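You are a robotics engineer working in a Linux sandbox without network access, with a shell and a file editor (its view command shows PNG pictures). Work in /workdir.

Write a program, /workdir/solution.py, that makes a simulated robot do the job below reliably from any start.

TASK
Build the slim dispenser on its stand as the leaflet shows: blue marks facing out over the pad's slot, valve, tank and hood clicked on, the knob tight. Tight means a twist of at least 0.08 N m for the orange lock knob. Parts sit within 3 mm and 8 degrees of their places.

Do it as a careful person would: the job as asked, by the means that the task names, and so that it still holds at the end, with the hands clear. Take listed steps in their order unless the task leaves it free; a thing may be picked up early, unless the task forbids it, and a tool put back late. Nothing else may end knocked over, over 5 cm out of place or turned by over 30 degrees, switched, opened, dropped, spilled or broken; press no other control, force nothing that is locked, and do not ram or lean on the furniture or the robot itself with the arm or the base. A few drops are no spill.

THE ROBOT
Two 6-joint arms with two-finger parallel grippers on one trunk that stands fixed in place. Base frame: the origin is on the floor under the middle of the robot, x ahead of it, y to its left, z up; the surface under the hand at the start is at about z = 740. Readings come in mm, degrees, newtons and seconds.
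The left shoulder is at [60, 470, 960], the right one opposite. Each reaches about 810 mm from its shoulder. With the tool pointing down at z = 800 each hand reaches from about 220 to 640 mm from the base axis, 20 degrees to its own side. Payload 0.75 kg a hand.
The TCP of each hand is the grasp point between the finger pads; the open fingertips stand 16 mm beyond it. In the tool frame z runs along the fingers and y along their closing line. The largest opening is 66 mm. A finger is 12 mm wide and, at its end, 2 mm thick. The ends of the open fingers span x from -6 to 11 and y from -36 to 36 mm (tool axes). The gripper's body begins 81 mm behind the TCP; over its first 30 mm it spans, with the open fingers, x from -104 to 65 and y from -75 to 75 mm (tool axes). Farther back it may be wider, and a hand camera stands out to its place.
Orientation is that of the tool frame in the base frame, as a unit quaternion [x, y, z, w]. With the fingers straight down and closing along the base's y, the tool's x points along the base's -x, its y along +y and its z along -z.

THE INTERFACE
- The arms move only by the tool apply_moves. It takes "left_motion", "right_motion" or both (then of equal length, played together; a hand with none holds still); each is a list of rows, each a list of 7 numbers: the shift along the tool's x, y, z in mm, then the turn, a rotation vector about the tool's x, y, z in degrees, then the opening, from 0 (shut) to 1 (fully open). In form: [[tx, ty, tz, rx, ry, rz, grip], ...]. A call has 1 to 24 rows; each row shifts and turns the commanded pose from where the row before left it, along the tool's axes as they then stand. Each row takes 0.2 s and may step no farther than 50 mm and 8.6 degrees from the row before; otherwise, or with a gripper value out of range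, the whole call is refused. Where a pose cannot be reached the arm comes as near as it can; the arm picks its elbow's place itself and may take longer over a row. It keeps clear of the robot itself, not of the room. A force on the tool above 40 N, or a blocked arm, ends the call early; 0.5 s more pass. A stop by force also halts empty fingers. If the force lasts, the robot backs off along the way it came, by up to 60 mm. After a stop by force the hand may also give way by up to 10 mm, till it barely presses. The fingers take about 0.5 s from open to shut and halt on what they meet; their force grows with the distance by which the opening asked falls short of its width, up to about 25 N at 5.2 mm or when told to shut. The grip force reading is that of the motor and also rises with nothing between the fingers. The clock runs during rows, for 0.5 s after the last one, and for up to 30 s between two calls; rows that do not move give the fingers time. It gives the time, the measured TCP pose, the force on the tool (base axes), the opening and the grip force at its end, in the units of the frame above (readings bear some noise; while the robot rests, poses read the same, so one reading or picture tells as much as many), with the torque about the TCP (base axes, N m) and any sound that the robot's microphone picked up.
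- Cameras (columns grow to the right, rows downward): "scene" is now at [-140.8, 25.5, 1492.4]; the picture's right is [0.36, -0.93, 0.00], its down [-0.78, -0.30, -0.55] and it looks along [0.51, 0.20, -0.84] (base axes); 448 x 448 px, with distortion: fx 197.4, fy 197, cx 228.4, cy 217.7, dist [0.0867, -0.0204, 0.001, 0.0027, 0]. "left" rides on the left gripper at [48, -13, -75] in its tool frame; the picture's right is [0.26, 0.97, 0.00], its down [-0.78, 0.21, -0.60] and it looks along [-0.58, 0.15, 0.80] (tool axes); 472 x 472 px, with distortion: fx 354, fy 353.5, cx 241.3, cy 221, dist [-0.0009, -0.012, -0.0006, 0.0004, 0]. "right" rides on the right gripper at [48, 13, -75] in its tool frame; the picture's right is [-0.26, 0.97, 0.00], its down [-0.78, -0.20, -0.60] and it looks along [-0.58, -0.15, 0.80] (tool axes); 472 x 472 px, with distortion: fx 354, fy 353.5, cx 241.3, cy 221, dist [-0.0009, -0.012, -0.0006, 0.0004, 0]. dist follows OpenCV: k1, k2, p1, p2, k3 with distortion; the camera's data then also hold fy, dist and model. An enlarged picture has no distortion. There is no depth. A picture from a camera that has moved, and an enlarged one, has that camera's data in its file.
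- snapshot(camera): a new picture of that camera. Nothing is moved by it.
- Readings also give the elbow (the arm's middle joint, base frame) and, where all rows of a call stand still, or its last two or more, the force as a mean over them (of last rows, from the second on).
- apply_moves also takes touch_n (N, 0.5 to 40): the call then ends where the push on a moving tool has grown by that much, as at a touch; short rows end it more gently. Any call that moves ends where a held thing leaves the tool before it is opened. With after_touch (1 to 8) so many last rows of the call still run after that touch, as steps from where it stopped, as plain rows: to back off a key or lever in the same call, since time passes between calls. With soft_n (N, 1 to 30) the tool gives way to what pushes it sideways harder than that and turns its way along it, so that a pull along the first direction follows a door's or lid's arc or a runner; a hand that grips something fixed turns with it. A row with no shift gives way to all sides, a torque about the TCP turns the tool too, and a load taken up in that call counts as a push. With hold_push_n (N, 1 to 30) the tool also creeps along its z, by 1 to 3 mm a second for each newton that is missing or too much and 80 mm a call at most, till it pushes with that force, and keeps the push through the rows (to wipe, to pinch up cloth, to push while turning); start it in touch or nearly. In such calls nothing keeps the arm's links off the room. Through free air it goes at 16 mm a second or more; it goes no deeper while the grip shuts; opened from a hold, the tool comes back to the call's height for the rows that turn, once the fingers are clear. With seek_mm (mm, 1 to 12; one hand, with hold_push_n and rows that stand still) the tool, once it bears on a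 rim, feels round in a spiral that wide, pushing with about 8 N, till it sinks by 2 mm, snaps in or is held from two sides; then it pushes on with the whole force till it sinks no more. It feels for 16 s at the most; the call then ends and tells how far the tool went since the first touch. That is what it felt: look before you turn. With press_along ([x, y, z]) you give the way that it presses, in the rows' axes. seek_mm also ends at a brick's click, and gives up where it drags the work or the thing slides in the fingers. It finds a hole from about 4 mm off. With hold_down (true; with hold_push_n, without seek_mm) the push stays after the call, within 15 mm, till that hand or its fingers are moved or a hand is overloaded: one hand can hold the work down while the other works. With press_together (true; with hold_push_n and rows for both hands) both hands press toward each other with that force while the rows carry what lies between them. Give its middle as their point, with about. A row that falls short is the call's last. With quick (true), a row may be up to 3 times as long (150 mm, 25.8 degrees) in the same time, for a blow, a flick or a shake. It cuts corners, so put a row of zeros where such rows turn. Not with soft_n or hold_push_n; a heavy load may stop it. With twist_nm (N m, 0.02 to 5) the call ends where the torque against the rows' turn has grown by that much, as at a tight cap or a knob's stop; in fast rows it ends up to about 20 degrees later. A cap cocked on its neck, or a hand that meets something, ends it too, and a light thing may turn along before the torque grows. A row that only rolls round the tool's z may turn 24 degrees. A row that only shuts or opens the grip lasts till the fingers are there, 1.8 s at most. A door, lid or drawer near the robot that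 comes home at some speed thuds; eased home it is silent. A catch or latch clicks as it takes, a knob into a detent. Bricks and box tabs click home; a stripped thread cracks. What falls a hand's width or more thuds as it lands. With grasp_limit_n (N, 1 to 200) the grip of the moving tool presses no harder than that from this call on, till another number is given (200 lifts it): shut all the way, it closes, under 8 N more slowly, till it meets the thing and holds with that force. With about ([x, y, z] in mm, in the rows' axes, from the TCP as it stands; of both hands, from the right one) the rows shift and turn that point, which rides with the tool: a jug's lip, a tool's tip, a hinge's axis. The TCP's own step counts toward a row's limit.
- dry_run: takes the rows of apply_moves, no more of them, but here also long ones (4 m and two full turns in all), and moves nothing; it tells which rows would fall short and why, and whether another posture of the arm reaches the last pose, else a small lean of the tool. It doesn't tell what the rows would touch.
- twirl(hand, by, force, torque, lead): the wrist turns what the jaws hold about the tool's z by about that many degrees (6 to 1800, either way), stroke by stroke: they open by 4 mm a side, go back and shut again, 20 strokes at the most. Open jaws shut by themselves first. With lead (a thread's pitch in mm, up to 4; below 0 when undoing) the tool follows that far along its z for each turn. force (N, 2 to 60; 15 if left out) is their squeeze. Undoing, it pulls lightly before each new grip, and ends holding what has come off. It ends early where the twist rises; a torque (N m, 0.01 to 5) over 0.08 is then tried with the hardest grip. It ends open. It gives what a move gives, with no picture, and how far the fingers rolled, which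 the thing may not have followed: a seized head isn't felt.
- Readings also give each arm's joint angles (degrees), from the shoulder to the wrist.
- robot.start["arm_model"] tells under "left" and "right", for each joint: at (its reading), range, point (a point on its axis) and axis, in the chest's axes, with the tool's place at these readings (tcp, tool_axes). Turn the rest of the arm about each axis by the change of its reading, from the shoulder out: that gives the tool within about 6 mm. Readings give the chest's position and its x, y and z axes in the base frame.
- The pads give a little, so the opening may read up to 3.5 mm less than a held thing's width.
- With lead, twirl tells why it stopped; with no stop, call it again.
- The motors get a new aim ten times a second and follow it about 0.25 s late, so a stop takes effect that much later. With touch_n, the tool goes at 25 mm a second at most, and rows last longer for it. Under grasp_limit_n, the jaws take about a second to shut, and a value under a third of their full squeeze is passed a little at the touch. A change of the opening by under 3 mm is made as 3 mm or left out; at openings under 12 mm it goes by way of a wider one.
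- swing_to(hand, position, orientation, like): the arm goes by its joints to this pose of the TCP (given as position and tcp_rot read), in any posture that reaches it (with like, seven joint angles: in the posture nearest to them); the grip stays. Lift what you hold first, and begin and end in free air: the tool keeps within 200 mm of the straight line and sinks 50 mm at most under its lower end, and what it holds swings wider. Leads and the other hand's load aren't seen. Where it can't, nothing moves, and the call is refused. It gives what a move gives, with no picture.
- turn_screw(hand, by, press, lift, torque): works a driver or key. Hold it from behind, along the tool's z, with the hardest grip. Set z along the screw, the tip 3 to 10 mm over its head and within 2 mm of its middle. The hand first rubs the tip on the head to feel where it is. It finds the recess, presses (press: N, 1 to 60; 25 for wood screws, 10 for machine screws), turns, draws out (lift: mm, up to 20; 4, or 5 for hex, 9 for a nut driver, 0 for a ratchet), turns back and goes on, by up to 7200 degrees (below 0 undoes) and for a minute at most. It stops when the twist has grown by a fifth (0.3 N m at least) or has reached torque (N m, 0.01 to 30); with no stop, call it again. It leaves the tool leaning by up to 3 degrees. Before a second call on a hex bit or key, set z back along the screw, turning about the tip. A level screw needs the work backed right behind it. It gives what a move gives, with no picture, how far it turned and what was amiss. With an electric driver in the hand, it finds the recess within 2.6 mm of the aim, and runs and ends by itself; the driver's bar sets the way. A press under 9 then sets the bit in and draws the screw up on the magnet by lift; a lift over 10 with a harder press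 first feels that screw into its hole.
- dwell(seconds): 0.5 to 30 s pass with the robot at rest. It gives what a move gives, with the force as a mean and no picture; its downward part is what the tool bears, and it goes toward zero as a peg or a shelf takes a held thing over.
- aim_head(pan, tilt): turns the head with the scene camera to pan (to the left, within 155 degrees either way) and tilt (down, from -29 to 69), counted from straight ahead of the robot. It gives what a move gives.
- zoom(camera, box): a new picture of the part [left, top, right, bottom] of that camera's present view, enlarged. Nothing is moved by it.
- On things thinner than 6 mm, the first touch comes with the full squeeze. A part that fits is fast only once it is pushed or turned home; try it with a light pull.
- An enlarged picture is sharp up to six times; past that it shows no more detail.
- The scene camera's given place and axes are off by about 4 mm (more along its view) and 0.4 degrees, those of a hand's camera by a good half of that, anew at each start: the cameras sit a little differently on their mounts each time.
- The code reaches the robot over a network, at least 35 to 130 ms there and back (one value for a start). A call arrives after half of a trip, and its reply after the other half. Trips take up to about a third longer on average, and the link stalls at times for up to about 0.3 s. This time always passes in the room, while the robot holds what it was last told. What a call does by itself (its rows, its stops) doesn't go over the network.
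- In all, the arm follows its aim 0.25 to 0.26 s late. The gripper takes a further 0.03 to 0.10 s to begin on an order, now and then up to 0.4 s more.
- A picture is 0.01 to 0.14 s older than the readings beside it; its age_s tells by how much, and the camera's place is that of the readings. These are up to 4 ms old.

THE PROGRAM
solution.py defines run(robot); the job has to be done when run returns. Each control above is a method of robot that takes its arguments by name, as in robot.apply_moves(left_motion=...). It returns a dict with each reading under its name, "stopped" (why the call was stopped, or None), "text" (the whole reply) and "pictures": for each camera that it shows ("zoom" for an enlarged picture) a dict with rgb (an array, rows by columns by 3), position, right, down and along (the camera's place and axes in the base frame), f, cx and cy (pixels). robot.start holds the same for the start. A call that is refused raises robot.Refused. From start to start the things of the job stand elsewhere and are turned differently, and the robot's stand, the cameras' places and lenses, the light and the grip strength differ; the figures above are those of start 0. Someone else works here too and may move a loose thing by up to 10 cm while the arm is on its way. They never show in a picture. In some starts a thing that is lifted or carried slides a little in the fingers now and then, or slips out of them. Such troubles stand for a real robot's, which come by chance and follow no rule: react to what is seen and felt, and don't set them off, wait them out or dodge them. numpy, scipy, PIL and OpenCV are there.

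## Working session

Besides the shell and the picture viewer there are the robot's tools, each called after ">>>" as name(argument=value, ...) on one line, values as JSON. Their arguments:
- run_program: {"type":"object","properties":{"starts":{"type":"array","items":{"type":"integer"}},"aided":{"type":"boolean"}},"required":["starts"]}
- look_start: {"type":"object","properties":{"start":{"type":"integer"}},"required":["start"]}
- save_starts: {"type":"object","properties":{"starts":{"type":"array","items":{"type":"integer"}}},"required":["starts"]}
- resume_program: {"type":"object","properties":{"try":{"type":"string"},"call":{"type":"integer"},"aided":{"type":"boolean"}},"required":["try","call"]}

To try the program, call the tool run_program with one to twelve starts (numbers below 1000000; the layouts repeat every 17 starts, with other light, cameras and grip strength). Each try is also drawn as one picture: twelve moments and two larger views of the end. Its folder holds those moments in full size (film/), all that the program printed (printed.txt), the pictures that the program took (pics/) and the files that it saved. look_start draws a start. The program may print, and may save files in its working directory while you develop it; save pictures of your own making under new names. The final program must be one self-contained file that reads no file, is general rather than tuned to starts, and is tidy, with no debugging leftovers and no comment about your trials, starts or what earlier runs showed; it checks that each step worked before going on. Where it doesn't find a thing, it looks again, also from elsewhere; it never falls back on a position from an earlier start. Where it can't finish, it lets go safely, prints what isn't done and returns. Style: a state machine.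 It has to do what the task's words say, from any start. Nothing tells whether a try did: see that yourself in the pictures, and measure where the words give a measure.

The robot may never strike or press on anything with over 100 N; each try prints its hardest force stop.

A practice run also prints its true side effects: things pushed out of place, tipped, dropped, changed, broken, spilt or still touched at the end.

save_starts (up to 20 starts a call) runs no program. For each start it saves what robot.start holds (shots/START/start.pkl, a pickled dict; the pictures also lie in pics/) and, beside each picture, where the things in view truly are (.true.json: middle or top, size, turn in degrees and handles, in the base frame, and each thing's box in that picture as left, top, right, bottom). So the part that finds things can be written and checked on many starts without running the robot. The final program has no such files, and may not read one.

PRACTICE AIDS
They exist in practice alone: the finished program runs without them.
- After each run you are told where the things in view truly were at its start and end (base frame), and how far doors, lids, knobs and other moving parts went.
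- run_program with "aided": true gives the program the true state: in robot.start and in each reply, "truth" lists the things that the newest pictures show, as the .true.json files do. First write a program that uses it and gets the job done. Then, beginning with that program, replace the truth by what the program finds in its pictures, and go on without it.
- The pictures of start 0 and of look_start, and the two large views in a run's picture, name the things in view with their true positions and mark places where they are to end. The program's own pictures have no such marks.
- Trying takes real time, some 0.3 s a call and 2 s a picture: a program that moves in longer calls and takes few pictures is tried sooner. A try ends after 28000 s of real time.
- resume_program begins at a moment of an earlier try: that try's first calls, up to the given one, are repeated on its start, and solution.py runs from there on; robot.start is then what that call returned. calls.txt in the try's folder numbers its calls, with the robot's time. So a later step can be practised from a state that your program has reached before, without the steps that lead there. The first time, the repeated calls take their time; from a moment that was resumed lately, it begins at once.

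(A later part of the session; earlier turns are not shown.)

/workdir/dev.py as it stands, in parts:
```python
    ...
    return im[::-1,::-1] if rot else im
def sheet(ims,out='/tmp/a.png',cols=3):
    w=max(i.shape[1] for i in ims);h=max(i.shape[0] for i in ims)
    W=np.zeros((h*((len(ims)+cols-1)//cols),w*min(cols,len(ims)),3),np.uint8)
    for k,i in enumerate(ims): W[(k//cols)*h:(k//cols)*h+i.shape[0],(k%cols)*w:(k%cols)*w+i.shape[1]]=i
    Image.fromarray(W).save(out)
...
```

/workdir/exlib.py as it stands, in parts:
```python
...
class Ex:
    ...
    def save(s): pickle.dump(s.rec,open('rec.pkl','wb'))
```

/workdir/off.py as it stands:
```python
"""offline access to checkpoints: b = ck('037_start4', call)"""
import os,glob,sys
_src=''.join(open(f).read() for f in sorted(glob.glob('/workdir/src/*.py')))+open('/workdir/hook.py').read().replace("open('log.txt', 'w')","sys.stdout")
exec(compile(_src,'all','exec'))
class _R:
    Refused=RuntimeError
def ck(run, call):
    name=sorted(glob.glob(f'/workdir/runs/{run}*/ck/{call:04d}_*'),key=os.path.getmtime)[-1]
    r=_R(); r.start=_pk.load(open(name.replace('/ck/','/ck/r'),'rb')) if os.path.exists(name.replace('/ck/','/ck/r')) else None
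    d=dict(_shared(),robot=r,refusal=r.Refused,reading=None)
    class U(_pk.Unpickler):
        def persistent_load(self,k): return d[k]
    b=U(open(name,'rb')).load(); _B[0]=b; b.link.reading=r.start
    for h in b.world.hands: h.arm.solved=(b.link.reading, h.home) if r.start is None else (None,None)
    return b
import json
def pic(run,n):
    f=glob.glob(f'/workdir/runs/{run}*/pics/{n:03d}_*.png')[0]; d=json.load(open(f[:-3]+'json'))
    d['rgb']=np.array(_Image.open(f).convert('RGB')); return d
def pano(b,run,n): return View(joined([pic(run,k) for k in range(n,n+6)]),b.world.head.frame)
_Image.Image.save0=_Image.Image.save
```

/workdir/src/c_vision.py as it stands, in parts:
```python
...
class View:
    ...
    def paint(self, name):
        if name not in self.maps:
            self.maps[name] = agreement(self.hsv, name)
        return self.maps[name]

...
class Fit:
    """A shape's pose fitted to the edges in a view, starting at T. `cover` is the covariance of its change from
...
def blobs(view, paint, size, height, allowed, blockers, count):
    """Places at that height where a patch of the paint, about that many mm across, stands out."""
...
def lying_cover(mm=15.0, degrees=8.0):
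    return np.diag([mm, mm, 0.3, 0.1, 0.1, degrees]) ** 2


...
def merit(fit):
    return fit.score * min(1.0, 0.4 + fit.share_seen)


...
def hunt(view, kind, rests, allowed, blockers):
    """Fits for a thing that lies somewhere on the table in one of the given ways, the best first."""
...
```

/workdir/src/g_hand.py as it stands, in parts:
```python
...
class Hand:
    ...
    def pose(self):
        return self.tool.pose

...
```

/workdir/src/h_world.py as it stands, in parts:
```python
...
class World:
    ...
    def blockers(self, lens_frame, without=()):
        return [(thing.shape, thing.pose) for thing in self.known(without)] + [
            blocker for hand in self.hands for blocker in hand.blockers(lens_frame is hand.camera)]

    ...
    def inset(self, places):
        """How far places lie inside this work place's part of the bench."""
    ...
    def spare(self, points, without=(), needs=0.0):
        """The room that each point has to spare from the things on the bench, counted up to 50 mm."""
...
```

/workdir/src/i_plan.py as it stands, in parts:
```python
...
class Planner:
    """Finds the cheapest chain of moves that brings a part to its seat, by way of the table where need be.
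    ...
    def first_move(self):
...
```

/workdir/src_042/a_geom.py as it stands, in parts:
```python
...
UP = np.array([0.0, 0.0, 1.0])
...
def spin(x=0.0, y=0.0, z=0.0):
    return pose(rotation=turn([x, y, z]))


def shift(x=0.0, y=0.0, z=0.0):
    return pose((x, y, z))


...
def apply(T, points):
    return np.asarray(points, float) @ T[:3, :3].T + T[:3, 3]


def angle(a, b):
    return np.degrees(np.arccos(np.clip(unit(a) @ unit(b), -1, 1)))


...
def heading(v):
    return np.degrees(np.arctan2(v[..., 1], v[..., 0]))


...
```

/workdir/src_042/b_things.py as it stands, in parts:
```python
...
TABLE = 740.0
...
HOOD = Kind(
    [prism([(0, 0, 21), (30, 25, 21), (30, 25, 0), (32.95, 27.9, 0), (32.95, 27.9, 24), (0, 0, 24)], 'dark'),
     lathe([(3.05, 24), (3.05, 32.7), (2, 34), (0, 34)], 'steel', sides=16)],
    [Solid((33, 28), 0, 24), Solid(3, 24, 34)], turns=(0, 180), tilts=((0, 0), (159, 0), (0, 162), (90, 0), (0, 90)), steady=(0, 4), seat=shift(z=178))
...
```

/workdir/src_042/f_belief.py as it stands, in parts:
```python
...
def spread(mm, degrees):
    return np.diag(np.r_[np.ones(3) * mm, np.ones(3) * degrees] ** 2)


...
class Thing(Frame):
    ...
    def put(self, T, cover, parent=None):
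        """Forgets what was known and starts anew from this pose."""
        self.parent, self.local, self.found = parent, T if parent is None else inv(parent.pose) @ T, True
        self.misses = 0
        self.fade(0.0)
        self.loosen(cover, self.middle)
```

View /workdir/runs/049_start49/film.png

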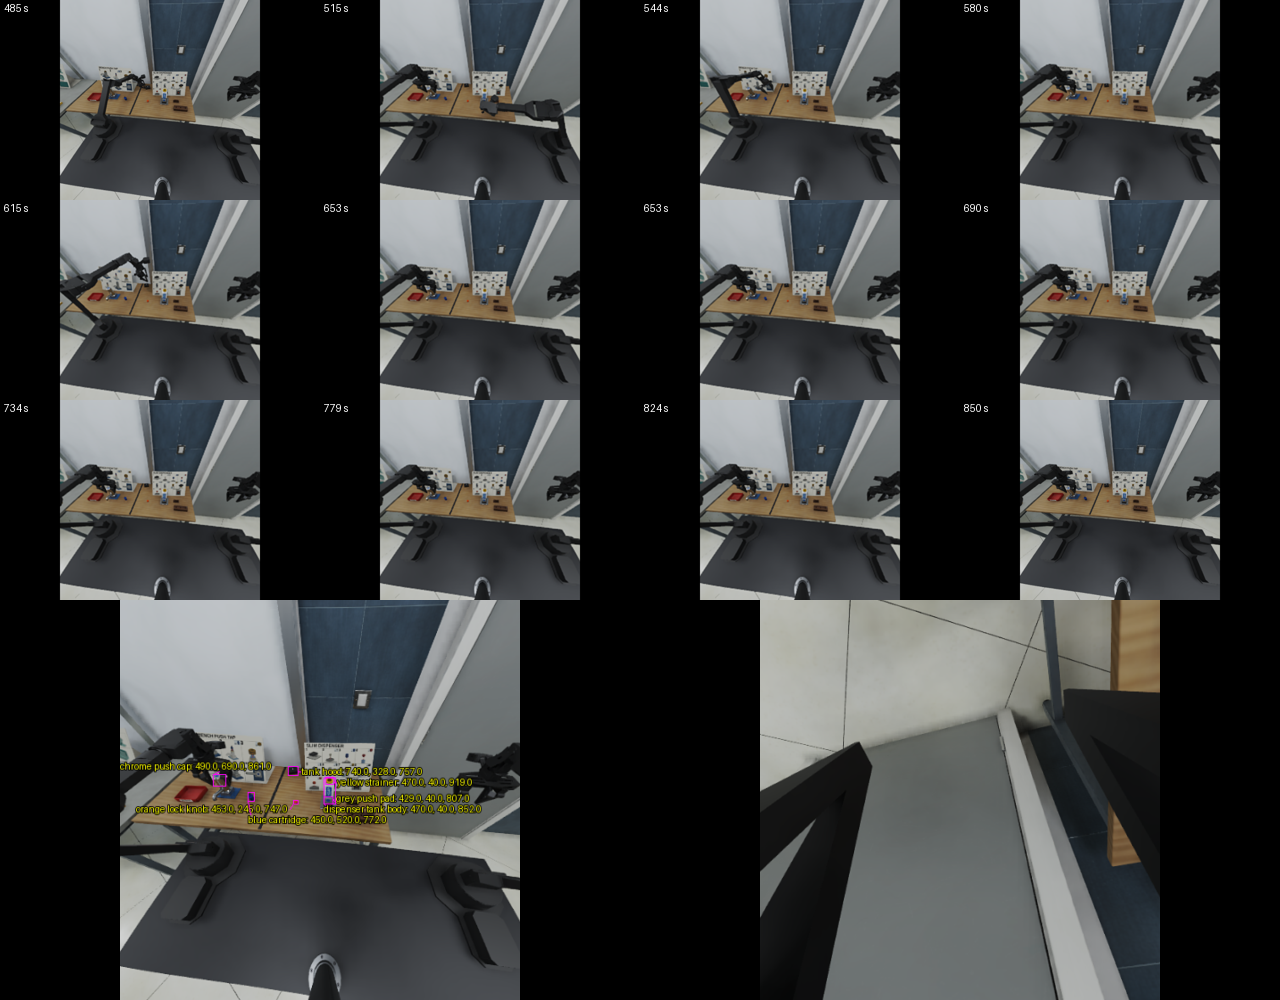

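```bash
cd /workdir && cat src/c_vision.py; cat > t30.py <<'E'
from off import *
b=ck('049_start49',430); w=b.world
print(w.outline, w.inset(np.array([740,328,757.])), w.spare(np.array([740,328,757.])), w.stand.pose)
E
python t30.py; cp runs/049_start49/v001.jpg /tmp/a.jpg
```

```text
# --------------------------------------------------------------------------- pictures

PAINTS = dict(                          # ranges of hue, saturation and value
    blue=((203, 236), (0.36, 2), (0.15, 2)), brown=((10, 29), (0.3, 0.72), (0.05, 0.52)),
    dark=((-99, 999), (-1, 0.48), (-1, 0.5)), grey=((-99, 999), (-1, 0.24), (0.26, 0.82)),
    steel=((-99, 999), (-1, 0.23), (0.2, 2)), white=((-99, 999), (-1, 0.25), (0.45, 2)),
    orange=((10, 31), (0.64, 2), (0.33, 2)), red=((-12, 10), (0.55, 2), (0.15, 2)),
    yellow=((32, 60), (0.65, 2), (0.15, 2)), wood=((28, 47), (0.22, 0.66), (0.3, 2)))
SHRINK = 3                              # coarse searches run on a picture this many times smaller


def agreement(hsv, paint, slack=0.0):
    """How well colours agree with a paint, from 0 to 1. Slack allows for deep shade, coloured light and glare."""
    low, high = np.array(PAINTS[paint], np.float32).T
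    inside = np.minimum(hsv - low + np.float32([8, 0.15, 0.3]) * slack, high - hsv + np.float32([8, 0.15, 0]) * slack)
    glare = 0.6 * agreement(hsv, 'steel') if slack and paint == 'dark' else 0
    return np.maximum(np.clip(inside / np.float32([4, 0.08, 0.08]) + 0.5, 0, 1).min(-1), glare)


class Fixed:
    def __init__(self, T):
        self.pose = T


class View:
    """One picture without distortion; `frame.pose` tells where its camera is."""

    def __init__(self, picture, frame=None):
        self.rgb = np.ascontiguousarray(picture['rgb'])
        self.f, self.centre = float(picture['f']), np.array([picture['cx'], picture['cy']], float)
        self.size = np.array(self.rgb.shape[1::-1])
        self.frame = frame or Fixed(camera_of(picture))
        self.soft = cv2.GaussianBlur(self.rgb.astype(np.float32), (0, 0), 0.8)
        self.hsv = cv2.cvtColor(self.soft / 255, cv2.COLOR_RGB2HSV)
        self.hsv[..., 0] = wrap(self.hsv[..., 0] - 120) + 120
        self.maps = {}

    @property
    def camera(self):
        return self.frame.pose

    @property
    def eye(self):
        return self.camera[:3, 3]

    def project(self, points):
        local = apply(inv(self.camera), points)
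        depth = np.maximum(local[..., 2], 1.0)
        return self.centre + self.f * local[..., :2] / depth[..., None], depth

    def ray(self, uv):
        return self.camera[:3, :3] @ unit(np.r_[(np.asarray(uv) - self.centre) / self.f, 1])

    def at_height(self, uv, z):
        ray = self.ray(uv)
        return self.eye + ray * (z - self.eye[2]) / min(ray[2], -0.01)

    def within(self, uv, margin=3):
        return ((uv > margin) & (uv < self.size - 1 - margin)).all(-1)

    def paint(self, name):
        if name not in self.maps:
            self.maps[name] = agreement(self.hsv, name)
        return self.maps[name]

    def colours(self, uv):
        u, v = uv.round().astype(int).T
        return self.hsv[v, u]

    def coarse(self, name):
        """A shrunken map with a blank border, of a paint or of the edges across one of eight directions."""
        if ('coarse', name) not in self.maps:
            found = self.edge_maps() if name not in PAINTS else {name: shrunk(self.paint(name))}
            self.maps.update({('coarse', key): np.pad(m, 200) for key, m in found.items()})
        return self.maps['coarse', name]

    def edge_maps(self):
        small = shrunk(np.sqrt(self.soft + 4) * 16)
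        gx, gy = cv2.Sobel(small, cv2.CV_32F, 1, 0) / 8, cv2.Sobel(small, cv2.CV_32F, 0, 1) / 8
        best = (gx ** 2 + gy ** 2).argmax(2)[..., None]
        gx, gy = np.take_along_axis(gx, best, 2)[..., 0], np.take_along_axis(gy, best, 2)[..., 0]
        power, way = gx ** 2 + gy ** 2, np.arctan2(gy, gx)
        power = power / (power + 4.0 ** 2)
        return {k: cv2.GaussianBlur(power * (np.cos(way - k * np.pi / 8) ** 6 - 0.22), (0, 0), 0.8) for k in range(8)}


def blocked(eye, points, blockers):
    """Which points lie behind any of the blockers, given as pairs of shape and pose."""
    hidden = np.zeros(len(points), bool)
    for shape, T in blockers:
        source, local = apply(inv(T), eye), apply(inv(T), points)
        rays = local - source
        share = np.clip(rays @ (shape.middle - source) / (rays ** 2).sum(1), 0, 1)
        near = ~hidden & (np.linalg.norm(source + share[:, None] * rays - shape.middle, axis=1) < shape.radius)
        if near.any():
            hidden[near] = shape.hides(source, local[near])
    return hidden


def shrunk(image):
    rows, columns = np.array(image.shape[:2]) // SHRINK
    return cv2.resize(image[:rows * SHRINK, :columns * SHRINK], (columns, rows), interpolation=cv2.INTER_AREA)


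def camera_of(picture):
    u, _, vt = np.linalg.svd(np.c_[picture['right'], picture['down'], picture['along']])
    return pose(picture['position'], u @ vt)


def joined(tiles):
    """One picture out of several enlarged parts of the same view."""
    f = np.mean([t['f'] for t in tiles])
    corners = np.array([[(0 - t['cx'], 0 - t['cy']), np.array(t['rgb'].shape[1::-1]) - (t['cx'], t['cy'])] for t in tiles])
    corners = corners * f / np.array([t['f'] for t in tiles])[:, None, None]
    low, high = corners[:, 0].min(0), corners[:, 1].max(0)
    rgb = np.zeros((*(high - low).astype(int)[::-1], 3), np.uint8)
    for tile, corner in zip(tiles, corners[:, 0]):
        cv2.warpAffine(tile['rgb'], np.c_[np.eye(2) * f / tile['f'], corner - low], rgb.shape[1::-1], rgb,
                       cv2.INTER_LINEAR, cv2.BORDER_TRANSPARENT)
    return dict(tiles[0], rgb=rgb, f=f, cx=-low[0], cy=-low[1])


# --------------------------------------------------------------------------- fitting shapes to pictures

class Trace:
    """The visible edges of a shape in one view, with the picture's edges found near them."""

    def __init__(self, view, shape, T, blockers=(), spacing=5.0, margin=3):
        eye = apply(inv(T), view.eye)
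        depth = np.linalg.norm(eye - shape.middle)
        self.edges, self.shares = shape.edge_samples(eye, max(spacing * depth / view.f, shape.radius / 45))
        points, ways = shape.on_edges(self.edges, self.shares)
        own = ~shape.hides(eye, points)
        keep = own & view.within(view.project(apply(T, points))[0], margin)
        keep[keep] = ~blocked(view.eye, apply(T, points[keep]), blockers)
        self.share_seen = keep.sum() / max(own.sum(), 1)
        self.view, self.points, self.ways = view, points[keep], ways[keep]
        self.edges, self.shares = self.edges[keep], self.shares[keep]
        self.place(T)

    def place(self, T):
        self.uv = self.view.project(apply(T, self.points))[0]
        along = self.view.project(apply(T, self.points + 0.1 * self.ways))[0] - self.uv
        self.along = along / np.maximum(np.linalg.norm(along, axis=1), 1e-9)[:, None]
        self.across = self.along[:, ::-1] * (1, -1)

    def search(self, reach, keep=4):
        """Finds the strongest steps in colour across each edge, up to `reach` pixels from it."""
        steps = np.arange(-reach - 2, reach + 3, dtype=float)
        grid = self.uv[:, None] + steps[None, :, None] * self.across[:, None]
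        profile = sum(cv2.remap(self.view.soft, (grid + t * self.along[:, None]).astype(np.float32), None,
                                cv2.INTER_LINEAR, borderMode=cv2.BORDER_REPLICATE) for t in (-3, -1.5, 0, 1.5, 3)) / 5
        slope = np.linalg.norm(profile[:, 2:] - profile[:, :-2], axis=2) / 2
        left, mid, right = slope[:, :-2], slope[:, 1:-1], slope[:, 2:]
        peaks = np.where((mid >= left) & (mid > right), mid, 0) * 8 / np.sqrt(profile[:, 2:-2].mean(2) + 4)
        best = np.argsort(-peaks, axis=1)[:, :keep]
        fine = (left - right) / np.minimum(2 * (left - 2 * mid + right), -1e-6)
        self.offsets = steps[2:-2][best] + np.clip(np.take_along_axis(fine, best, 1), -0.5, 0.5)
        height = np.take_along_axis(peaks, best, 1)
        self.strength = height ** 2 / (height ** 2 + 3.0 ** 2) * np.sqrt(height / np.maximum(height[:, :1], 1e-6))

    def errors(self, points, scale):
        """Signed distances in pixels from the projected points to the likeliest found edges, and their weights."""
        moved_by = np.einsum('ij,ij->i', self.view.project(points)[0] - self.uv, self.across)
        errors = self.offsets - moved_by[:, None]
        weights = self.strength / (1 + (errors / scale) ** 2) ** 2
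        best = weights.argmax(1)[:, None]
        return np.take_along_axis(errors, best, 1)[:, 0], np.take_along_axis(weights, best, 1)[:, 0]

    def slopes(self, points, pivot):
        """Change of those distances per mm of shift and per degree of turn about the pivot."""
        camera = self.view.camera
        local = apply(inv(camera), points)
        g = np.c_[self.across, -np.einsum('ij,ij->i', self.across, local[:, :2]) / local[:, 2]]
        g = (g * self.view.f / local[:, 2:]) @ camera[:3, :3].T
        return np.c_[g, np.radians(np.cross(points - pivot, g))]


def painted(view, shape, T, blockers, count=80):
    """Pixels that should show the shape's faces, with their paints."""
    points, paints = shape.face_samples(apply(inv(T), view.eye), count)
    points = apply(T, points)
    keep = ~blocked(view.eye, points, blockers)
    return view.project(points[keep])[0], paints[keep]


def change(shape, A, B):
    """Shift of the shape's middle and turn about it, from pose A to pose B."""
    return np.r_[apply(B, shape.middle) - apply(A, shape.middle), turn_of(B @ inv(A))]


def changed(shape, T, step):
    return pose(step[:3]) @ turned_about(T, apply(T, shape.middle), turn(step[3:]))


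class Fit:
    """A shape's pose fitted to the edges in a view, starting at T. `cover` is the covariance of its change from
    the prior pose. `weight` and `pull` hold what the picture alone says, as a quadratic about the result."""

    def __init__(self, view, shape, T, cover, prior=None, blockers=(), reaches=(10, 6, 4, 2)):
        prior = T if prior is None else prior
        stiffness = np.linalg.inv(cover + np.eye(6) * 1e-6)
        self.pose, self.score, self.likeness, self.share_seen = T, 0.0, 0.0, 0.0
        self.edges = self.paint = 0.0
        per_mm = view.f / view.project(apply(T, shape.middle))[1]
        for i, reach in enumerate(reaches):
            if i % 2 == 0:
                trace = Trace(view, shape, T, blockers)
            if len(trace.points) < 12:
                return
            trace.place(T)
            trace.search(reach)
            for scale in (0.8, 0.6, 0.4, 0.4):
                points = apply(T, trace.points)
                errors, weights = trace.errors(points, max(reach * scale, 0.25 * per_mm, 1.0))
                J = trace.slopes(points, apply(T, shape.middle))
                weights = weights / ((0.6 * reach) ** 2 + (0.3 * per_mm) ** 2)
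                self.weight, pull = J.T @ (J * weights[:, None]), J.T @ (errors * weights)
                step = np.linalg.solve(stiffness + self.weight, pull - stiffness @ change(shape, prior, T))
                T, self.pull = changed(shape, T, step), pull - self.weight @ step
        self.pose, self.share_seen = T, trace.share_seen
        self.edges = float(trace.errors(apply(T, trace.points), max(2.0, 0.45 * per_mm))[1].mean())
        spots, paints = painted(view, shape, T, blockers)
        inside = view.within(spots, 0)
        colours, paints = view.colours(spots[inside]), paints[inside]
        strict, self.paint = (sum(agreement(colours[paints == paint], paint, slack).sum() for paint in set(paints))
                              / max(len(paints), 1) for slack in (0.0, 1.0))
        self.score = self.edges * min(1.0, strict + 0.2)
        self.likeness = self.edges * min(1.0, self.paint + 0.4)


def slide(view, shape, T, reach_mm, blockers=(), count=3):
    """Slides the shape's edges and paints over the picture. Returns the best scores, each with the ray on which
    the shape's middle then lies."""
    uv, depth = view.project(apply(T, shape.middle))
    reach = int(min(reach_mm * view.f / depth / SHRINK, 60)) + 1
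    trace = Trace(view, shape, T, blockers, 6.0, -reach * SHRINK // 2)
    spots, paints = painted(view, shape, T, blockers, 50)
    if len(trace.points) < 10 or not len(spots):
        return []
    ways = np.round(np.arctan2(trace.across[:, 1], trace.across[:, 0]) / np.pi * 8).astype(int) % 8
    score = np.zeros((2 * reach + 1,) * 2, np.float32)
    for places, names, weight in ((trace.uv, ways, 1.0), (spots, paints, 0.5)):
        corners = np.round(np.clip(places + 0.5, -300, view.size + 300) / SHRINK - 0.5).astype(int) + 200 - reach
        for (u, v), name in zip(corners, names):
            score += view.coarse(name)[v:v + 2 * reach + 1, u:u + 2 * reach + 1] * (weight / len(names))
    found = []
    for _ in range(count):
        v, u = np.unravel_index(score.argmax(), score.shape)
        found.append((float(score[v, u]) * trace.share_seen ** 0.3, view.ray(uv + (np.array([u, v]) - reach) * SHRINK)))
        score[max(v - 3, 0):v + 4, max(u - 3, 0):u + 4] = -1
    return found


def blobs(view, paint, size, height, allowed, blockers, count):
    """Places at that height where a patch of the paint, about that many mm across, stands out."""
    depth = np.linalg.norm(view.at_height(view.size / 2, height) - view.eye)
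    sigma = 0.3 * size * view.f / depth / SHRINK
    small = view.paint(paint).copy()
    for shape, T in blockers:
        for quad in view.project(apply(T, shape.quads))[0]:
            cv2.fillConvexPoly(small, quad.round().astype(np.int32), 0)
    small = shrunk(small)
    strength = cv2.GaussianBlur(small, (0, 0), sigma) - 0.6 * cv2.GaussianBlur(small, (0, 0), 2.5 * sigma)
    rows, columns = np.nonzero((strength > 0.06) & (strength == cv2.dilate(strength, np.ones((2 * int(sigma) + 3,) * 2))))
    order = np.argsort(-strength[rows, columns])
    places = [view.at_height((np.array([columns[i], rows[i]]) + 0.5) * SHRINK, height) for i in order]
    return [place for place in places if allowed(place)][:count]


def table_outline(view):
    """The outline of the bench's top in the base frame's x and y."""
    wood = cv2.morphologyEx(shrunk(view.paint('wood')), cv2.MORPH_OPEN, np.ones((5, 5))) > 0.7
    _, labels, sizes, _ = cv2.connectedComponentsWithStats(wood.astype(np.uint8))
    large = 1 + np.nonzero(sizes[1:, cv2.CC_STAT_AREA] > 0.03 * wood.sum())[0]
    corners = cv2.convexHull(np.argwhere(np.isin(labels, large))[:, ::-1].astype(np.int32))[:, 0]
    return np.float32([view.at_height((uv + 0.5) * SHRINK, TABLE)[:2] for uv in corners])


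def lying_cover(mm=15.0, degrees=8.0):
    return np.diag([mm, mm, 0.3, 0.1, 0.1, degrees]) ** 2


def best_placed(view, shape, starts, reach_mm, blockers, reaches=(7, 5, 3, 2)):
    """The best fit of a shape that keeps its height and tilt, out of several rough poses."""
    trials = []
    for T in starts:
        middle = apply(T, shape.middle)
        trials += [(score, pose(view.eye + ray * (middle[2] - view.eye[2]) / ray[2] - middle) @ T)
                   for score, ray in slide(view, shape, T, reach_mm, blockers, 2)]
    trials.sort(key=lambda trial: -trial[0])
    fits = [Fit(view, shape, T, lying_cover(), blockers=blockers, reaches=reaches) for _, T in trials[:6]]
    return max(fits, key=merit, default=None)


def merit(fit):
    return fit.score * min(1.0, 0.4 + fit.share_seen)


def propped(view, shape, T, blockers):
    """The best fit near a level pose, for a thing that lies with one end on something else."""
    def grounded(T):
        sight = apply(T, shape.middle) - view.eye
        return pose(sight * (TABLE - apply(T, shape.points)[:, 2].min()) / sight[2]) @ T

    def refit(T, cover):
        return Fit(view, shape, grounded(T), cover, blockers=blockers, reaches=(12, 9, 6, 4, 2, 2))

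    starts = [changed(shape, T, np.array([0, 0, 0, x, y, z])) for x, y, z in product((-7, 7), (-7, 7), (-10, 0, 10))]
    return refit(max((refit(start, spread(12.0, 8.0)) for start in starts), key=merit).pose, np.diag([2, 2, 0.5, 3, 3, 3]) ** 2)


def hunt(view, kind, rests, allowed, blockers):
    """Fits for a thing that lies somewhere on the table in one of the given ways, the best first."""
    shape, fits = kind.shape, []
    main = shape.paints == kind.main
    heart = np.average(shape.middles[main], axis=0, weights=shape.areas[main])
    size = np.median(np.ptp(shape.quads[main].reshape(-1, 3), axis=0))
    for rest in rests:
        span = 360 if abs(rest[2, 2]) < 0.99 else 360 // len(kind.turns) if kind.turns else 1
        turned = [spin(z=yaw) @ rest for yaw in range(0, span, 12)]
        for place in blobs(view, kind.main, size, TABLE + apply(rest, heart)[2], allowed, blockers, 6):
            fits.append(best_placed(view, shape, [pose(place - apply(T, heart)) @ T for T in turned], 10 + size / 2, blockers))
    return sorted((fit for fit in fits if fit and allowed(apply(fit.pose, shape.middle))), key=merit, reverse=True)
[[ 265.5 -291.3]
 [ 259.3 -287.5]
 [ 255.6 -252.3]
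 [ 253.   113.3]
 [ 251.3  429.7]
 [ 251.4  679.4]
 [ 251.5  710.6]
 [ 253.8  721.4]
 [ 552.6  920.8]
 [ 613.7  961. ]
 [ 804.6  484.6]
 [ 809.7  435.2]
 [ 814.6 -284.2]
 [ 809.6 -295.4]
 [ 779.7 -295.5]
 [ 356.6 -295.4]
 [ 283.5 -294.4]] 60.49522638251108 50.0 [[  1.    0.   -0.  468.7]
 [ -0.    1.   -0.   36.8]
 [  0.    0.    1.  739.8]
 [  0.    0.    0.    1. ]]
```

View /workdir/runs/049_start49/v001.jpg

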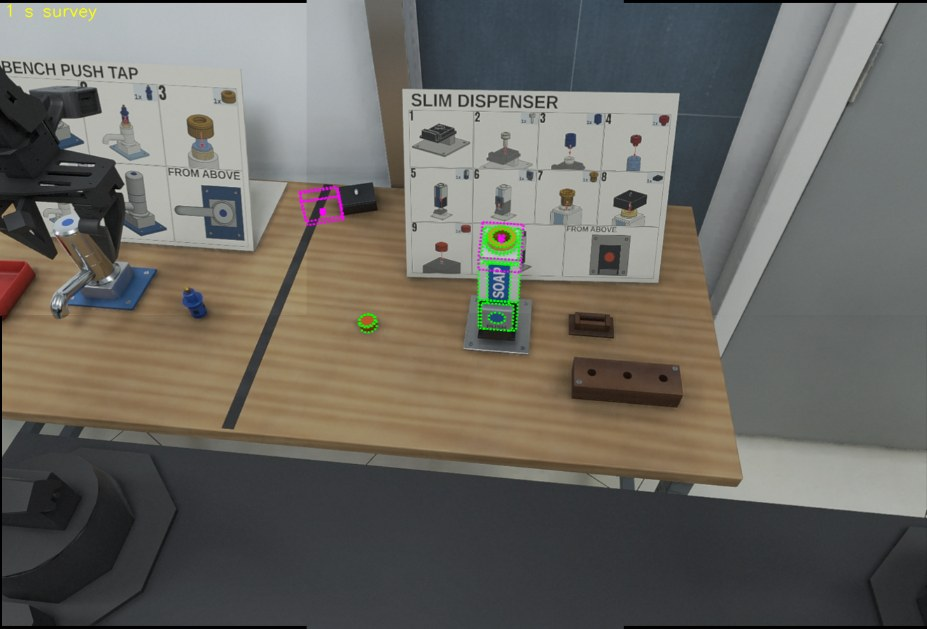

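```bash
cd /workdir && grep -v "^  t\|stock" runs/049_start49/log.txt | cut -c1-170 | sed -n '/#521/,$p' | grep -v "None\|knob\|pad\|tank\|strainer"| head -24; ls runs/049_start49/pics | head -8; cat src/b_things.py
```

```text
PLAN cpu158 #521
SETBACK no hand can take the hood
RECOVER cpu160 #521
SURVEY cpu160 #521
      28 True hood s=0.48 p=0.79 v=0.61 d=[ 3.6 -1.8  0.3 -0.7  2.7 -0.2]  at[ 597.5 -138.6  768.2]
PLAN cpu161 #527
SETBACK no hand can take the hood
RECOVER cpu163 #527
SURVEY cpu163 #527
      29 True hood s=0.48 p=0.81 v=0.59 d=[-0.1 -0.2 -0.4 -0.3  1.6 -0.5]  at[ 597.4 -138.8  768.1]
PLAN cpu164 #533
SETBACK no hand can take the hood
RECOVER cpu165 #533
SURVEY cpu165 #533
      30 True hood s=0.49 p=0.79 v=0.59 d=[-0.  -0.2 -0.4 -0.3  1.2 -0.3]  at[ 597.4 -138.8  767.9]
PLAN cpu167 #539
SETBACK no hand can take the hood
RECOVER cpu168 #539
SURVEY cpu168 #539
      31 True hood s=0.50 p=0.81 v=0.59 d=[-0.1 -0.2 -0.4 -0.4  1.1 -0.2]  at[ 597.4 -138.9  767.7]
PLAN cpu169 #545
SETBACK no hand can take the hood
RECOVER cpu171 #545
SURVEY cpu171 #545
468_zoom.json
468_zoom.png
470_zoom.json
470_zoom.png
471_zoom.json
471_zoom.png
472_zoom.json
472_zoom.png


# --------------------------------------------------------------------------- the things of the job

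TABLE = 740.0


class Kind:
    """What a thing looks like and the room it takes. `turns` lists the turns about z that leave it the same
    (None: all of them) and `tilts` the ways it can come to lie: the first `usual` ones are the likeliest, and it may
    be put down in those that `steady` numbers. `seat` is its place in the stand's frame."""

    def __init__(self, skins, solids, turns=(0,), tilts=((0, 0),), usual=1, steady=(), main=None, seat=np.eye(4)):
        self.skins, self.shape, self.solids, self.turns, self.seat = skins, Shape(skins), solids, turns, seat
        self.usual, self.main = usual, main or skins[0][1]
        self.rests = [self.resting(tilt) for tilt in tilts]
        self.steady = [self.rests[i] for i in steady]
        self.surface = np.concatenate([solid.surface(8.0) for solid in solids])

    def resting(self, tilt):
        """Its pose over the point beneath its middle, when it lies on a level top with that tilt."""
        T = spin(*tilt)
        return shift(*-apply(T, self.shape.middle)[:2], -apply(T, self.shape.points)[:, 2].min()) @ T


def dot(radius, z, paint, at=(0, 0)):
    return lathe([(radius, z + 0.05), (0, z + 0.05)], paint, at, 16)


def on_front(skin, x, z):
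    """Moves a flat mark onto the face that looks along -x."""
    return moved(skin, shift(x - 0.05, 0, z) @ spin(y=-90))


STAND = Kind(
    [prism([(55, 50, 0), (55, 50, 3.8), (0, 0, 3.8)], 'steel', (5, 0)),
     prism([(10.3, 21.6, 3.8), (10.3, 21.6, 30)], 'steel', (22.5, 0)),
     block(40.4, 28, 30, 36, 'dark', (-7.6, 0)),
     prism([(29.7, 24.75, 36), (29.7, 24.75, 42), (27.7, 22.75, 45), (26.55, 21.6, 45), (26.55, 21.6, 36)], 'dark'),
     lathe([(12, 36), (12, 50), (7.5, 50), (6, 48.4), (6, 30)], 'dark'),
     prism([(6.5, 21.6, 36), (6.5, 21.6, 52), (5, 20.1, 52), (3.4, 19.4, 40.8), (3.4, 19.4, 36)], 'dark', (-41.6, 0))]
    + [dot(4, 3.8, 'steel', (5 + x, y)) for x in (-45, 45) for y in (-40, 40)],
    [Solid((55, 50), 0, 4, (5, 0)), Solid((11, 22), 4, 30, (22.5, 0)), Solid((40.5, 28), 30, 36, (-7.5, 0)),
     Solid((30, 25), 36, 45), Solid(12, 36, 50), Solid((6.5, 21.6), 36, 52, (-41.6, 0))], main='dark')

RACK = Kind(
    [block(25, 75, 0, 34, 'brown'), dot(3.8, 34.3, 'steel', (18, -68)), dot(3.8, 34.3, 'steel', (-18, 68))]
    + [dot(6.2, 34, 'dark', (0, y)) for y in (-50, 0, 50)],
    [Solid((25, 75), 0, 34)], turns=(0, 180))

HOLDER = Kind(
    [block(20, 35, 0, 4, 'brown'), block(11.5, 27, 4, 20.6, 'brown')],
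    [Solid((20, 35), 0, 4), Solid((11.5, 27), 0, 21)], turns=(0, 180))

PANEL = shift(-21.5, 0, 134.5) @ spin(y=-60)
LEAFLET = Kind(
    [moved(prism([(150, 210, 0), (0, 0, 0)], 'white'), PANEL)],
    [Solid((151, 210), -5, 0, placed=PANEL), Solid((97, 210), 0, 4)])

NOZZLE = Kind(
    [lathe([(0, 0), (2, 0), (5.15, 5.6), (5.15, 29), (12, 29), (12, 40), (7.4, 40), (5.9, 38.6), (5.9, 31.8), (0, 31.8)], 'white')],
    [Solid(5.2, 0, 29), Solid(12, 29, 40)], turns=None, tilts=((0, 0), (0, 73.7), (0, 180)), steady=(1,), seat=shift(z=22))

PUMP = Kind(
    [lathe([(0, 0), (3.6, 0), (5.15, 2), (5.15, 8), (14.1, 8), (14.1, 24), (13.5, 24), (13.5, 36), (7.4, 36), (5.9, 34.6),
            (5.9, 27.5), (0, 27.5)], 'blue')],
    [Solid(5.2, 0, 8), Solid(14, 8, 36)], turns=None, tilts=((0, 0), (0, 90), (0, 180)), steady=(1,), seat=shift(z=54))

VALVE = Kind(
    [lathe([(0, 0), (3.6, 0), (5.15, 2), (5.15, 8), (11, 8), (11, 18), (10, 19), (0, 19)], 'red'), dot(3.9, 19, 'dark')],
    [Solid(5.2, 0, 8), Solid(11, 8, 19)], turns=None, tilts=((0, 0), (0, 47), (0, 90), (0, 180)), steady=(1,), seat=shift(z=82.3))

TANK = Kind(
    [prism([(33, 28, 66), (33, 28, 142), (29.5, 24.4, 142), (29.5, 24.4, 148), (0, 0, 148)], 'white'),
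     prism([(0, 0, 63), (29.9, 24.9, 63), (29.9, 24.9, 0), (33, 28, 0), (33, 28, 66)], 'dark'),
     lathe([(21.1, 148), (21.1, 152.1), (17.9, 152.1), (16.5, 150.7), (16.5, 148.1)], 'white'),
     on_front(prism([(71, 15.5, 0), (0, 0, 0)], 'blue'), -33, 71)],
    [Solid((33, 28), 63, 142), Solid((29.5, 24.5), 142, 148), Solid(21, 148, 152)]
    + [Solid((1.5, 28), 0, 63, (x, 0)) for x in (-31.5, 31.5)] + [Solid((33, 1.5), 0, 63, (0, y)) for y in (-26.5, 26.5)],
    tilts=((90, 0), (-90, 0), (0, 0), (0, 90), (0, -90), (0, 180)), usual=2, steady=(0, 1, 2), seat=shift(z=36))

PAD = Kind(
    [pillow(6.9, 23, 17, 63, 3.1, 'grey'), block(2.8, 18.5, 0, 17, 'grey'), on_front(dot(12.1, 0, 'blue'), -6.9, 46.3)],
    [Solid((7, 23), 17, 63), Solid((3, 18.5), 0, 17)], tilts=((0, 90), (0, -90), (90, 0), (-90, 0), (0, 180)), steady=(0, 1), seat=shift(-41.6, 0, 36))

STRAINER = Kind(
    [lathe([(0, 0), (13, 0), (15.1, 2), (15.1, 26.2), (20.3, 26.2), (20.3, 37), (12.9, 37), (12.9, 3), (0, 3)], 'yellow')],
    [Solid(15.1, 0, 26), Solid(20.4, 26, 37)], turns=None, tilts=((0, 0), (0, 78), (0, 180)), steady=(0, 1), seat=shift(z=160.6))

HOOD = Kind(
    [prism([(0, 0, 21), (30, 25, 21), (30, 25, 0), (32.95, 27.9, 0), (32.95, 27.9, 24), (0, 0, 24)], 'dark'),
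     lathe([(3.05, 24), (3.05, 32.7), (2, 34), (0, 34)], 'steel', sides=16)],
    [Solid((33, 28), 0, 24), Solid(3, 24, 34)], turns=(0, 180), tilts=((0, 0), (159, 0), (0, 162), (90, 0), (0, 90)), steady=(0, 4), seat=shift(z=178))

KNOB = Kind(
    [lathe([(0, 11), (3.6, 11), (3.6, 0), (13.3, 0), (13.3, 12.4), (11.8, 14), (0, 14)], 'orange')],
    [Solid(13.3, 0, 14)], turns=None, tilts=((0, 0), (0, 90), (0, 180)), steady=(0, 1), seat=shift(z=203))

MARKS = dict(                           # points on the blue marks, which look along -x
    tank=np.array([(-33, y, z) for y in (-13, 13) for z in range(10, 140, 15)]),
    pad=np.array([(-7, y, 46 + z) for y in (-6, 0, 6) for z in (-6, 0, 6)]))
PARTS = dict(nozzle=NOZZLE, pump=PUMP, valve=VALVE, tank=TANK, pad=PAD, strainer=STRAINER, hood=HOOD, knob=KNOB)
FIXTURES = dict(stand=STAND, rack=RACK, holder=HOLDER, leaflet=LEAFLET)
STORED = dict(rack=dict(pump=shift(0, 0, 26), valve=shift(0, -50, 26)), holder=dict(pad=shift(z=4)))

NEIGHBOUR = Kind(                       # the next work place along the bench, in the stand's frame
    [moved(LEAFLET.skins[0], shift(219, 650)), block(20, 20, 0, 66, 'blue', (-20, 480)), block(70, 60, 0, 135, 'steel', (10, 650))],
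    [Solid((151, 230), -60, 5, placed=shift(219, 650) @ PANEL), Solid(22, 0, 66, (-20, 480)), Solid((110, 65), 0, 140, (-10, 650))])


def loaded(fixture):
    """A fixture together with the parts that it holds at first."""
    skins = [moved(skin, T) for name, T in STORED[fixture].items() for skin in PARTS[name].skins]
    return Kind(FIXTURES[fixture].skins + skins, FIXTURES[fixture].solids)

# --------------------------------------------------------------------------- the gripper

WIDEST = 66.0
TIP = np.array([2.9, 0.0, 16.3])        # between the fingertips, in the tool's frame
BODY = [Solid((32, 75), -125, -81), Solid((52, 26), -160, -81, (-52, 0)), Solid((33, 28), -125, -70, (33, 0)),
        Solid((36, 40), -230, -125)]


def finger_ring(width, back):
    """Corners of one finger's cross-section, so many mm behind its tip."""
    inner, outer = width / 2 - 0.08 + 0.102 * min(back, 62), width / 2 + 1.7 + 0.441 * min(back, 55)
    low, high = -2.1 - 0.36 * min(back, 75), 7.9 + 0.197 * back if back <= 55 else 30
    return [(x, y, TIP[2] - back) for x, y in ((high, outer), (low, outer), (low, inner), (high, inner))]


@lru_cache(16)
def finger_shape(width):
    """Both fingers with their cut-outs; only the edges near the tips are fit for measuring."""
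    rings = np.array([finger_ring(width, back) for back in (90, 64, 55, 42, 0, 0)])
    rings[-1] += 0.999 * (rings[-1].mean(0) - rings[-1])
    notch = np.array([(x, width / 2 - 0.13 + 0.102 * back, TIP[2] - back) for x, back in ((5.6, 37.7), (1.75, 17.7), (-5.4, 37.7))])
    notch = np.array([notch, notch + 0.999 * (notch.mean(0) - notch)])
    shape = Shape([(skin, 'dark') for one in (rings, notch) for skin in (one, (one * (1, -1, 1))[:, ::-1])])
    shape.usable &= shape.ends[:, :, 2].max(1) > -10
    return shape


@lru_cache(16)
def gripper_points(width):
    """Points all over the gripper, with the room that each of them needs."""
    rings = np.array([finger_ring(width, back) for back in (0, 4, 9, 15, 22, 30, 38, 46, 55, 64, 76)])
    finger = np.r_[rings, (rings + np.roll(rings, 1, axis=1)) / 2].reshape(-1, 3)
    points = np.concatenate([finger, finger * (1, -1, 1)] + [solid.surface(18.0) for solid in BODY])
    return points, np.minimum(0.5 + 0.1 * (TIP[2] - points[:, 2]), 9.0)


def leaning(tip, azimuth, lean):
    """Tool pose with the fingertips at a point; it leans from straight down toward the azimuth, camera underneath."""
    return pose(tip, turn([0, 0, azimuth]) @ turn([0, -lean, 0]) @ np.diag([-1.0, 1.0, -1.0])) @ pose(-TIP)


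def backed(T, mm):
    return T @ shift(z=-mm)


def raised(T, mm):
    return shift(z=mm) @ T
```

```bash
cd /workdir && ls runs/049_start49/pics | head -20 | tr '\n' ' '; cat > t30.py <<'E'
from off import *
b=ck('049_start49',430); w=b.world
v=pano(b,'049_start49',470)
th=w.things['hood']; bl=w.blockers(v.frame,[th])
kind=HOOD; shape=kind.shape
main = shape.paints == kind.main
heart = np.average(shape.middles[main], axis=0, weights=shape.areas[main])
size = np.median(np.ptp(shape.quads[main].reshape(-1, 3), axis=0))
for p in blobs(v,'dark',size,TABLE+heart[2],w.vacant,bl,12): print(p)
print('all', [tuple(p.round()) for p in blobs(v,'dark',size,TABLE+heart[2],lambda p:True,bl,40)])
for f in hunt(v,kind,kind.rests[:1],w.vacant,bl): print(merit(f),apply(f.pose,shape.middle))
T=shift(739,325,740)@spin(z=108)
f=Fit(v,shape,T,lying_cover(),blockers=bl); print(merit(f),f.edges,f.paint,f.share_seen,apply(f.pose,shape.middle),heading(f.pose[:3,0]))
_Image.fromarray((v.paint('dark')*255).astype(np.uint8)).save('/tmp/a.png')
th.put(f.pose,spread(1,1))
m=Planner(w,th).first_move(); print(m and (m.cost,m.hand.side,m.seats,angle((m.start @ m.grip.pose)[:3,2], -UP)))
E
python t30.py
```

```text
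468_zoom.json 468_zoom.png 470_zoom.json 470_zoom.png 471_zoom.json 471_zoom.png 472_zoom.json 472_zoom.png 473_zoom.json 473_zoom.png 474_zoom.json 474_zoom.png 475_zoom.json 475_zoom.png 477_zoom.json 477_zoom.png 481_zoom.json 481_zoom.png 484_zoom.json 484_zoom.png [643.9 398.2 755.1]
[313.7 390.2 755.1]
[420.8 391.  755.1]
[400.  135.2 755.1]
[266.2  32.6 755.1]
[336.9 -56.9 755.1]
[538.5 -44.6 755.1]
[ 486.  -237.4  755.1]
[477.5 282.1 755.1]
[ 534.9 -105.7  755.1]
[421.5 203.3 755.1]
[376.7  57.1 755.1]
all [(np.float64(841.0), np.float64(536.0), np.float64(755.0)), (np.float64(863.0), np.float64(297.0), np.float64(755.0)), (np.float64(636.0), np.float64(-325.0), np.float64(755.0)), (np.float64(1174.0), np.float64(343.0), np.float64(755.0)), (np.float64(830.0), np.float64(-304.0), np.float64(755.0)), (np.float64(215.0), np.float64(633.0), np.float64(755.0)), (np.float64(1674.0), np.float64(-792.0), np.float64(755.0)), (np.float64(321.0), np.float64(-327.0), np.float64(755.0)), (np.float64(1567.0), np.float64(436.0), np.float64(755.0)), (np.float64(1228.0), np.float64(56.0), np.float64(755.0)), (np.float64(1234.0), np.float64(-126.0), np.float64(755.0)), (np.float64(1235.0), np.float64(-23.0), np.float64(755.0)), (np.float64(1221.0), np.float64(141.0), np.float64(755.0)), (np.float64(316.0), np.float64(-549.0), np.float64(755.0)), (np.float64(316.0), np.float64(-511.0), np.float64(755.0)), (np.float64(1078.0), np.float64(-530.0), np.float64(755.0)), (np.float64(183.0), np.float64(-390.0), np.float64(755.0)), (np.float64(183.0), np.float64(-414.0), np.float64(755.0)), (np.float64(183.0), np.float64(-365.0), np.float64(755.0)), (np.float64(316.0), np.float64(-412.0), np.float64(755.0)), (np.float64(58.0), np.float64(597.0), np.float64(755.0)), (np.float64(1285.0), np.float64(-806.0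), np.float64(755.0)), (np.float64(121.0), np.float64(543.0), np.float64(755.0)), (np.float64(423.0), np.float64(-328.0), np.float64(755.0)), (np.float64(1694.0), np.float64(-1027.0), np.float64(755.0)), (np.float64(1657.0), np.float64(-597.0), np.float64(755.0)), (np.float64(202.0), np.float64(236.0), np.float64(755.0)), (np.float64(197.0), np.float64(-202.0), np.float64(755.0)), (np.float64(201.0), np.float64(-119.0), np.float64(755.0)), (np.float64(204.0), np.float64(441.0), np.float64(755.0)), (np.float64(644.0), np.float64(398.0), np.float64(755.0)), (np.float64(545.0), np.float64(515.0), np.float64(755.0)), (np.float64(554.0), np.float64(585.0), np.float64(755.0)), (np.float64(50.0), np.float64(13.0), np.float64(755.0)), (np.float64(51.0), np.float64(-6.0), np.float64(755.0)), (np.float64(15.0), np.float64(365.0), np.float64(755.0)), (np.float64(51.0), np.float64(-1.0), np.float64(755.0)), (np.float64(51.0), np.float64(1.0), np.float64(755.0)), (np.float64(51.0), np.float64(3.0), np.float64(755.0)), (np.float64(50.0), np.float64(6.0), np.float64(755.0))]
0.34098458 [641.5 434.4 757. ]
0.3040307 [263.5  28.3 757. ]
0.23886006 [283.7 418.  757. ]
0.2032345 [404.7 421.8 757. ]
0.18941252 [431.8  92.3 757. ]
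0.8928120492341758 0.8928120492341758 1.0 1.0 [740.9 322.5 757. ] 108.12700828708921Traceback (most recent call last):
  File "/workdir/t30.py", line 14, in <module>
    _Image.fromarray((v.paint('dark')*255).astype(np.uint8)).save('/tmp/a.png')
    ^^^^^^
NameError: name '_Image' is not defined
```

View /tmp/a.png

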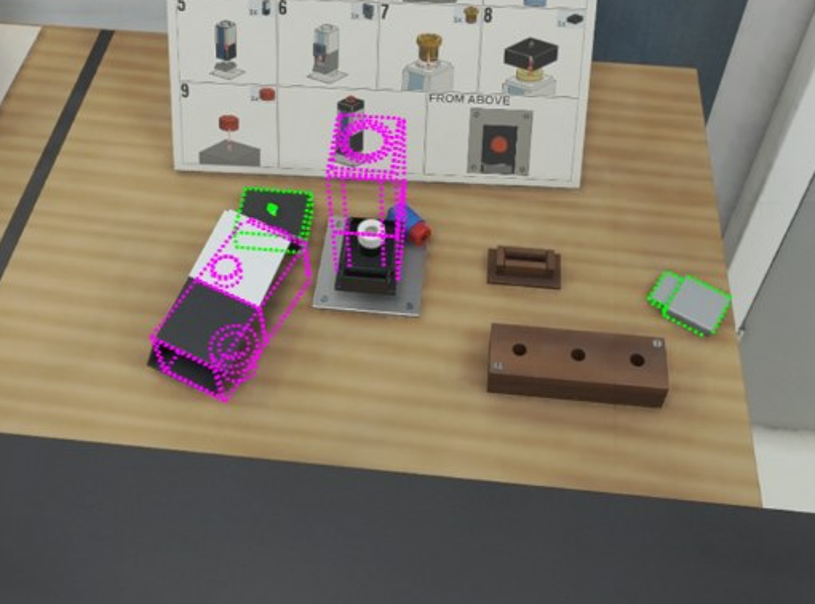

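```bash
cd /workdir && grep -h "seek hood True" runs/0[34]*/log.txt | sed 's/np.float[0-9]*(//; s/array//g' | awk '{print $4}' | tr -d '(),' | sort -n | uniq -c | tr '\n' ' '; echo; grep -h "seek [a-z]* True" runs/04[0-7]*/log.txt | sed 's/np.float[0-9]*(//; s/array//g' | awk '{gsub(/[(),]/,"",$4); if ($4<0.68) print $2,$4}' | sort | uniq -c | tr '\n' ' '; grep -n "at_height\|\.ray(\|vacant" src/*.py; cat src/a_geom.py | sed -n 1,80p
```

```text
      1 0.56       1 0.58       1 0.59       1 0.61       1 0.8       1 0.81       3 0.82       1 0.83       5 0.84       3 0.85       4 0.86       4 0.87       1 0.88       3 0.89       1 0.9       1 0.91 
      2 stand 0.62       2 stand 0.63       1 stand 0.65       1 stand 0.66 src/c_vision.py:56:    def at_height(self, uv, z):
src/c_vision.py:57:        ray = self.ray(uv)
src/c_vision.py:252:        found.append((float(score[v, u]) * trace.share_seen ** 0.3, view.ray(uv + (np.array([u, v]) - reach) * SHRINK)))
src/c_vision.py:259:    depth = np.linalg.norm(view.at_height(view.size / 2, height) - view.eye)
src/c_vision.py:269:    places = [view.at_height((np.array([columns[i], rows[i]]) + 0.5) * SHRINK, height) for i in order]
src/c_vision.py:279:    return np.float32([view.at_height((uv + 0.5) * SHRINK, TABLE)[:2] for uv in corners])
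src/h_world.py:141:    def vacant(self, place):
src/h_world.py:157:        fits = hunt(view, kind, kind.rests[:kind.usual], self.vacant, blockers)[:1]
src/h_world.py:159:            fits += hunt(view, kind, kind.rests[kind.usual:], self.vacant, blockers)[:1]
from functools import lru_cache
from itertools import product, takewhile

import cv2
import numpy as np
from scipy.spatial.transform import Rotation

# --------------------------------------------------------------------------- poses

UP = np.array([0.0, 0.0, 1.0])


def unit(v):
    v = np.asarray(v, float)
    return v / max(np.linalg.norm(v), 1e-12)


def turn(vector):
    """Rotation matrix of a rotation vector in degrees."""
    return cv2.Rodrigues(np.radians(np.asarray(vector, float)))[0]


def turns_about(axis, degrees):
    """Rotation matrices about one axis for an array of angles."""
    K, a = np.cross(np.eye(3), axis), np.radians(degrees)[..., None, None]
    return np.eye(3) + np.sin(a) * K + (1 - np.cos(a)) * (K @ K)


def turn_of(matrix):
    """Rotation vector in degrees of a rotation matrix or pose."""
    return Rotation.from_matrix(matrix[:3, :3]).as_rotvec(degrees=True)


def pose(position=(0, 0, 0), rotation=None):
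    T = np.eye(4)
    T[:3, 3] = position
    if rotation is not None:
        T[:3, :3] = rotation
    return T


def spin(x=0.0, y=0.0, z=0.0):
    return pose(rotation=turn([x, y, z]))


def shift(x=0.0, y=0.0, z=0.0):
    return pose((x, y, z))


def inv(T):
    return pose(-T[:3, :3].T @ T[:3, 3], T[:3, :3].T)


def apply(T, points):
    return np.asarray(points, float) @ T[:3, :3].T + T[:3, 3]


def angle(a, b):
    return np.degrees(np.arccos(np.clip(unit(a) @ unit(b), -1, 1)))


def align(a, b):
    """Shortest rotation that takes direction a to direction b."""
    axis = np.cross(unit(a), unit(b))
    if np.linalg.norm(axis) < 1e-9:
        axis = np.cross(a, (0.31, 0.87, 0.38))
    return turn(unit(axis) * angle(a, b))


def turned_about(T, point, rotation):
    return pose(point) @ pose(rotation=rotation) @ pose(-np.asarray(point)) @ T


def heading(v):
    return np.degrees(np.arctan2(v[..., 1], v[..., 0]))


def wrap(degrees, period=360.0):
    return (degrees + period / 2) % period - period / 2
```

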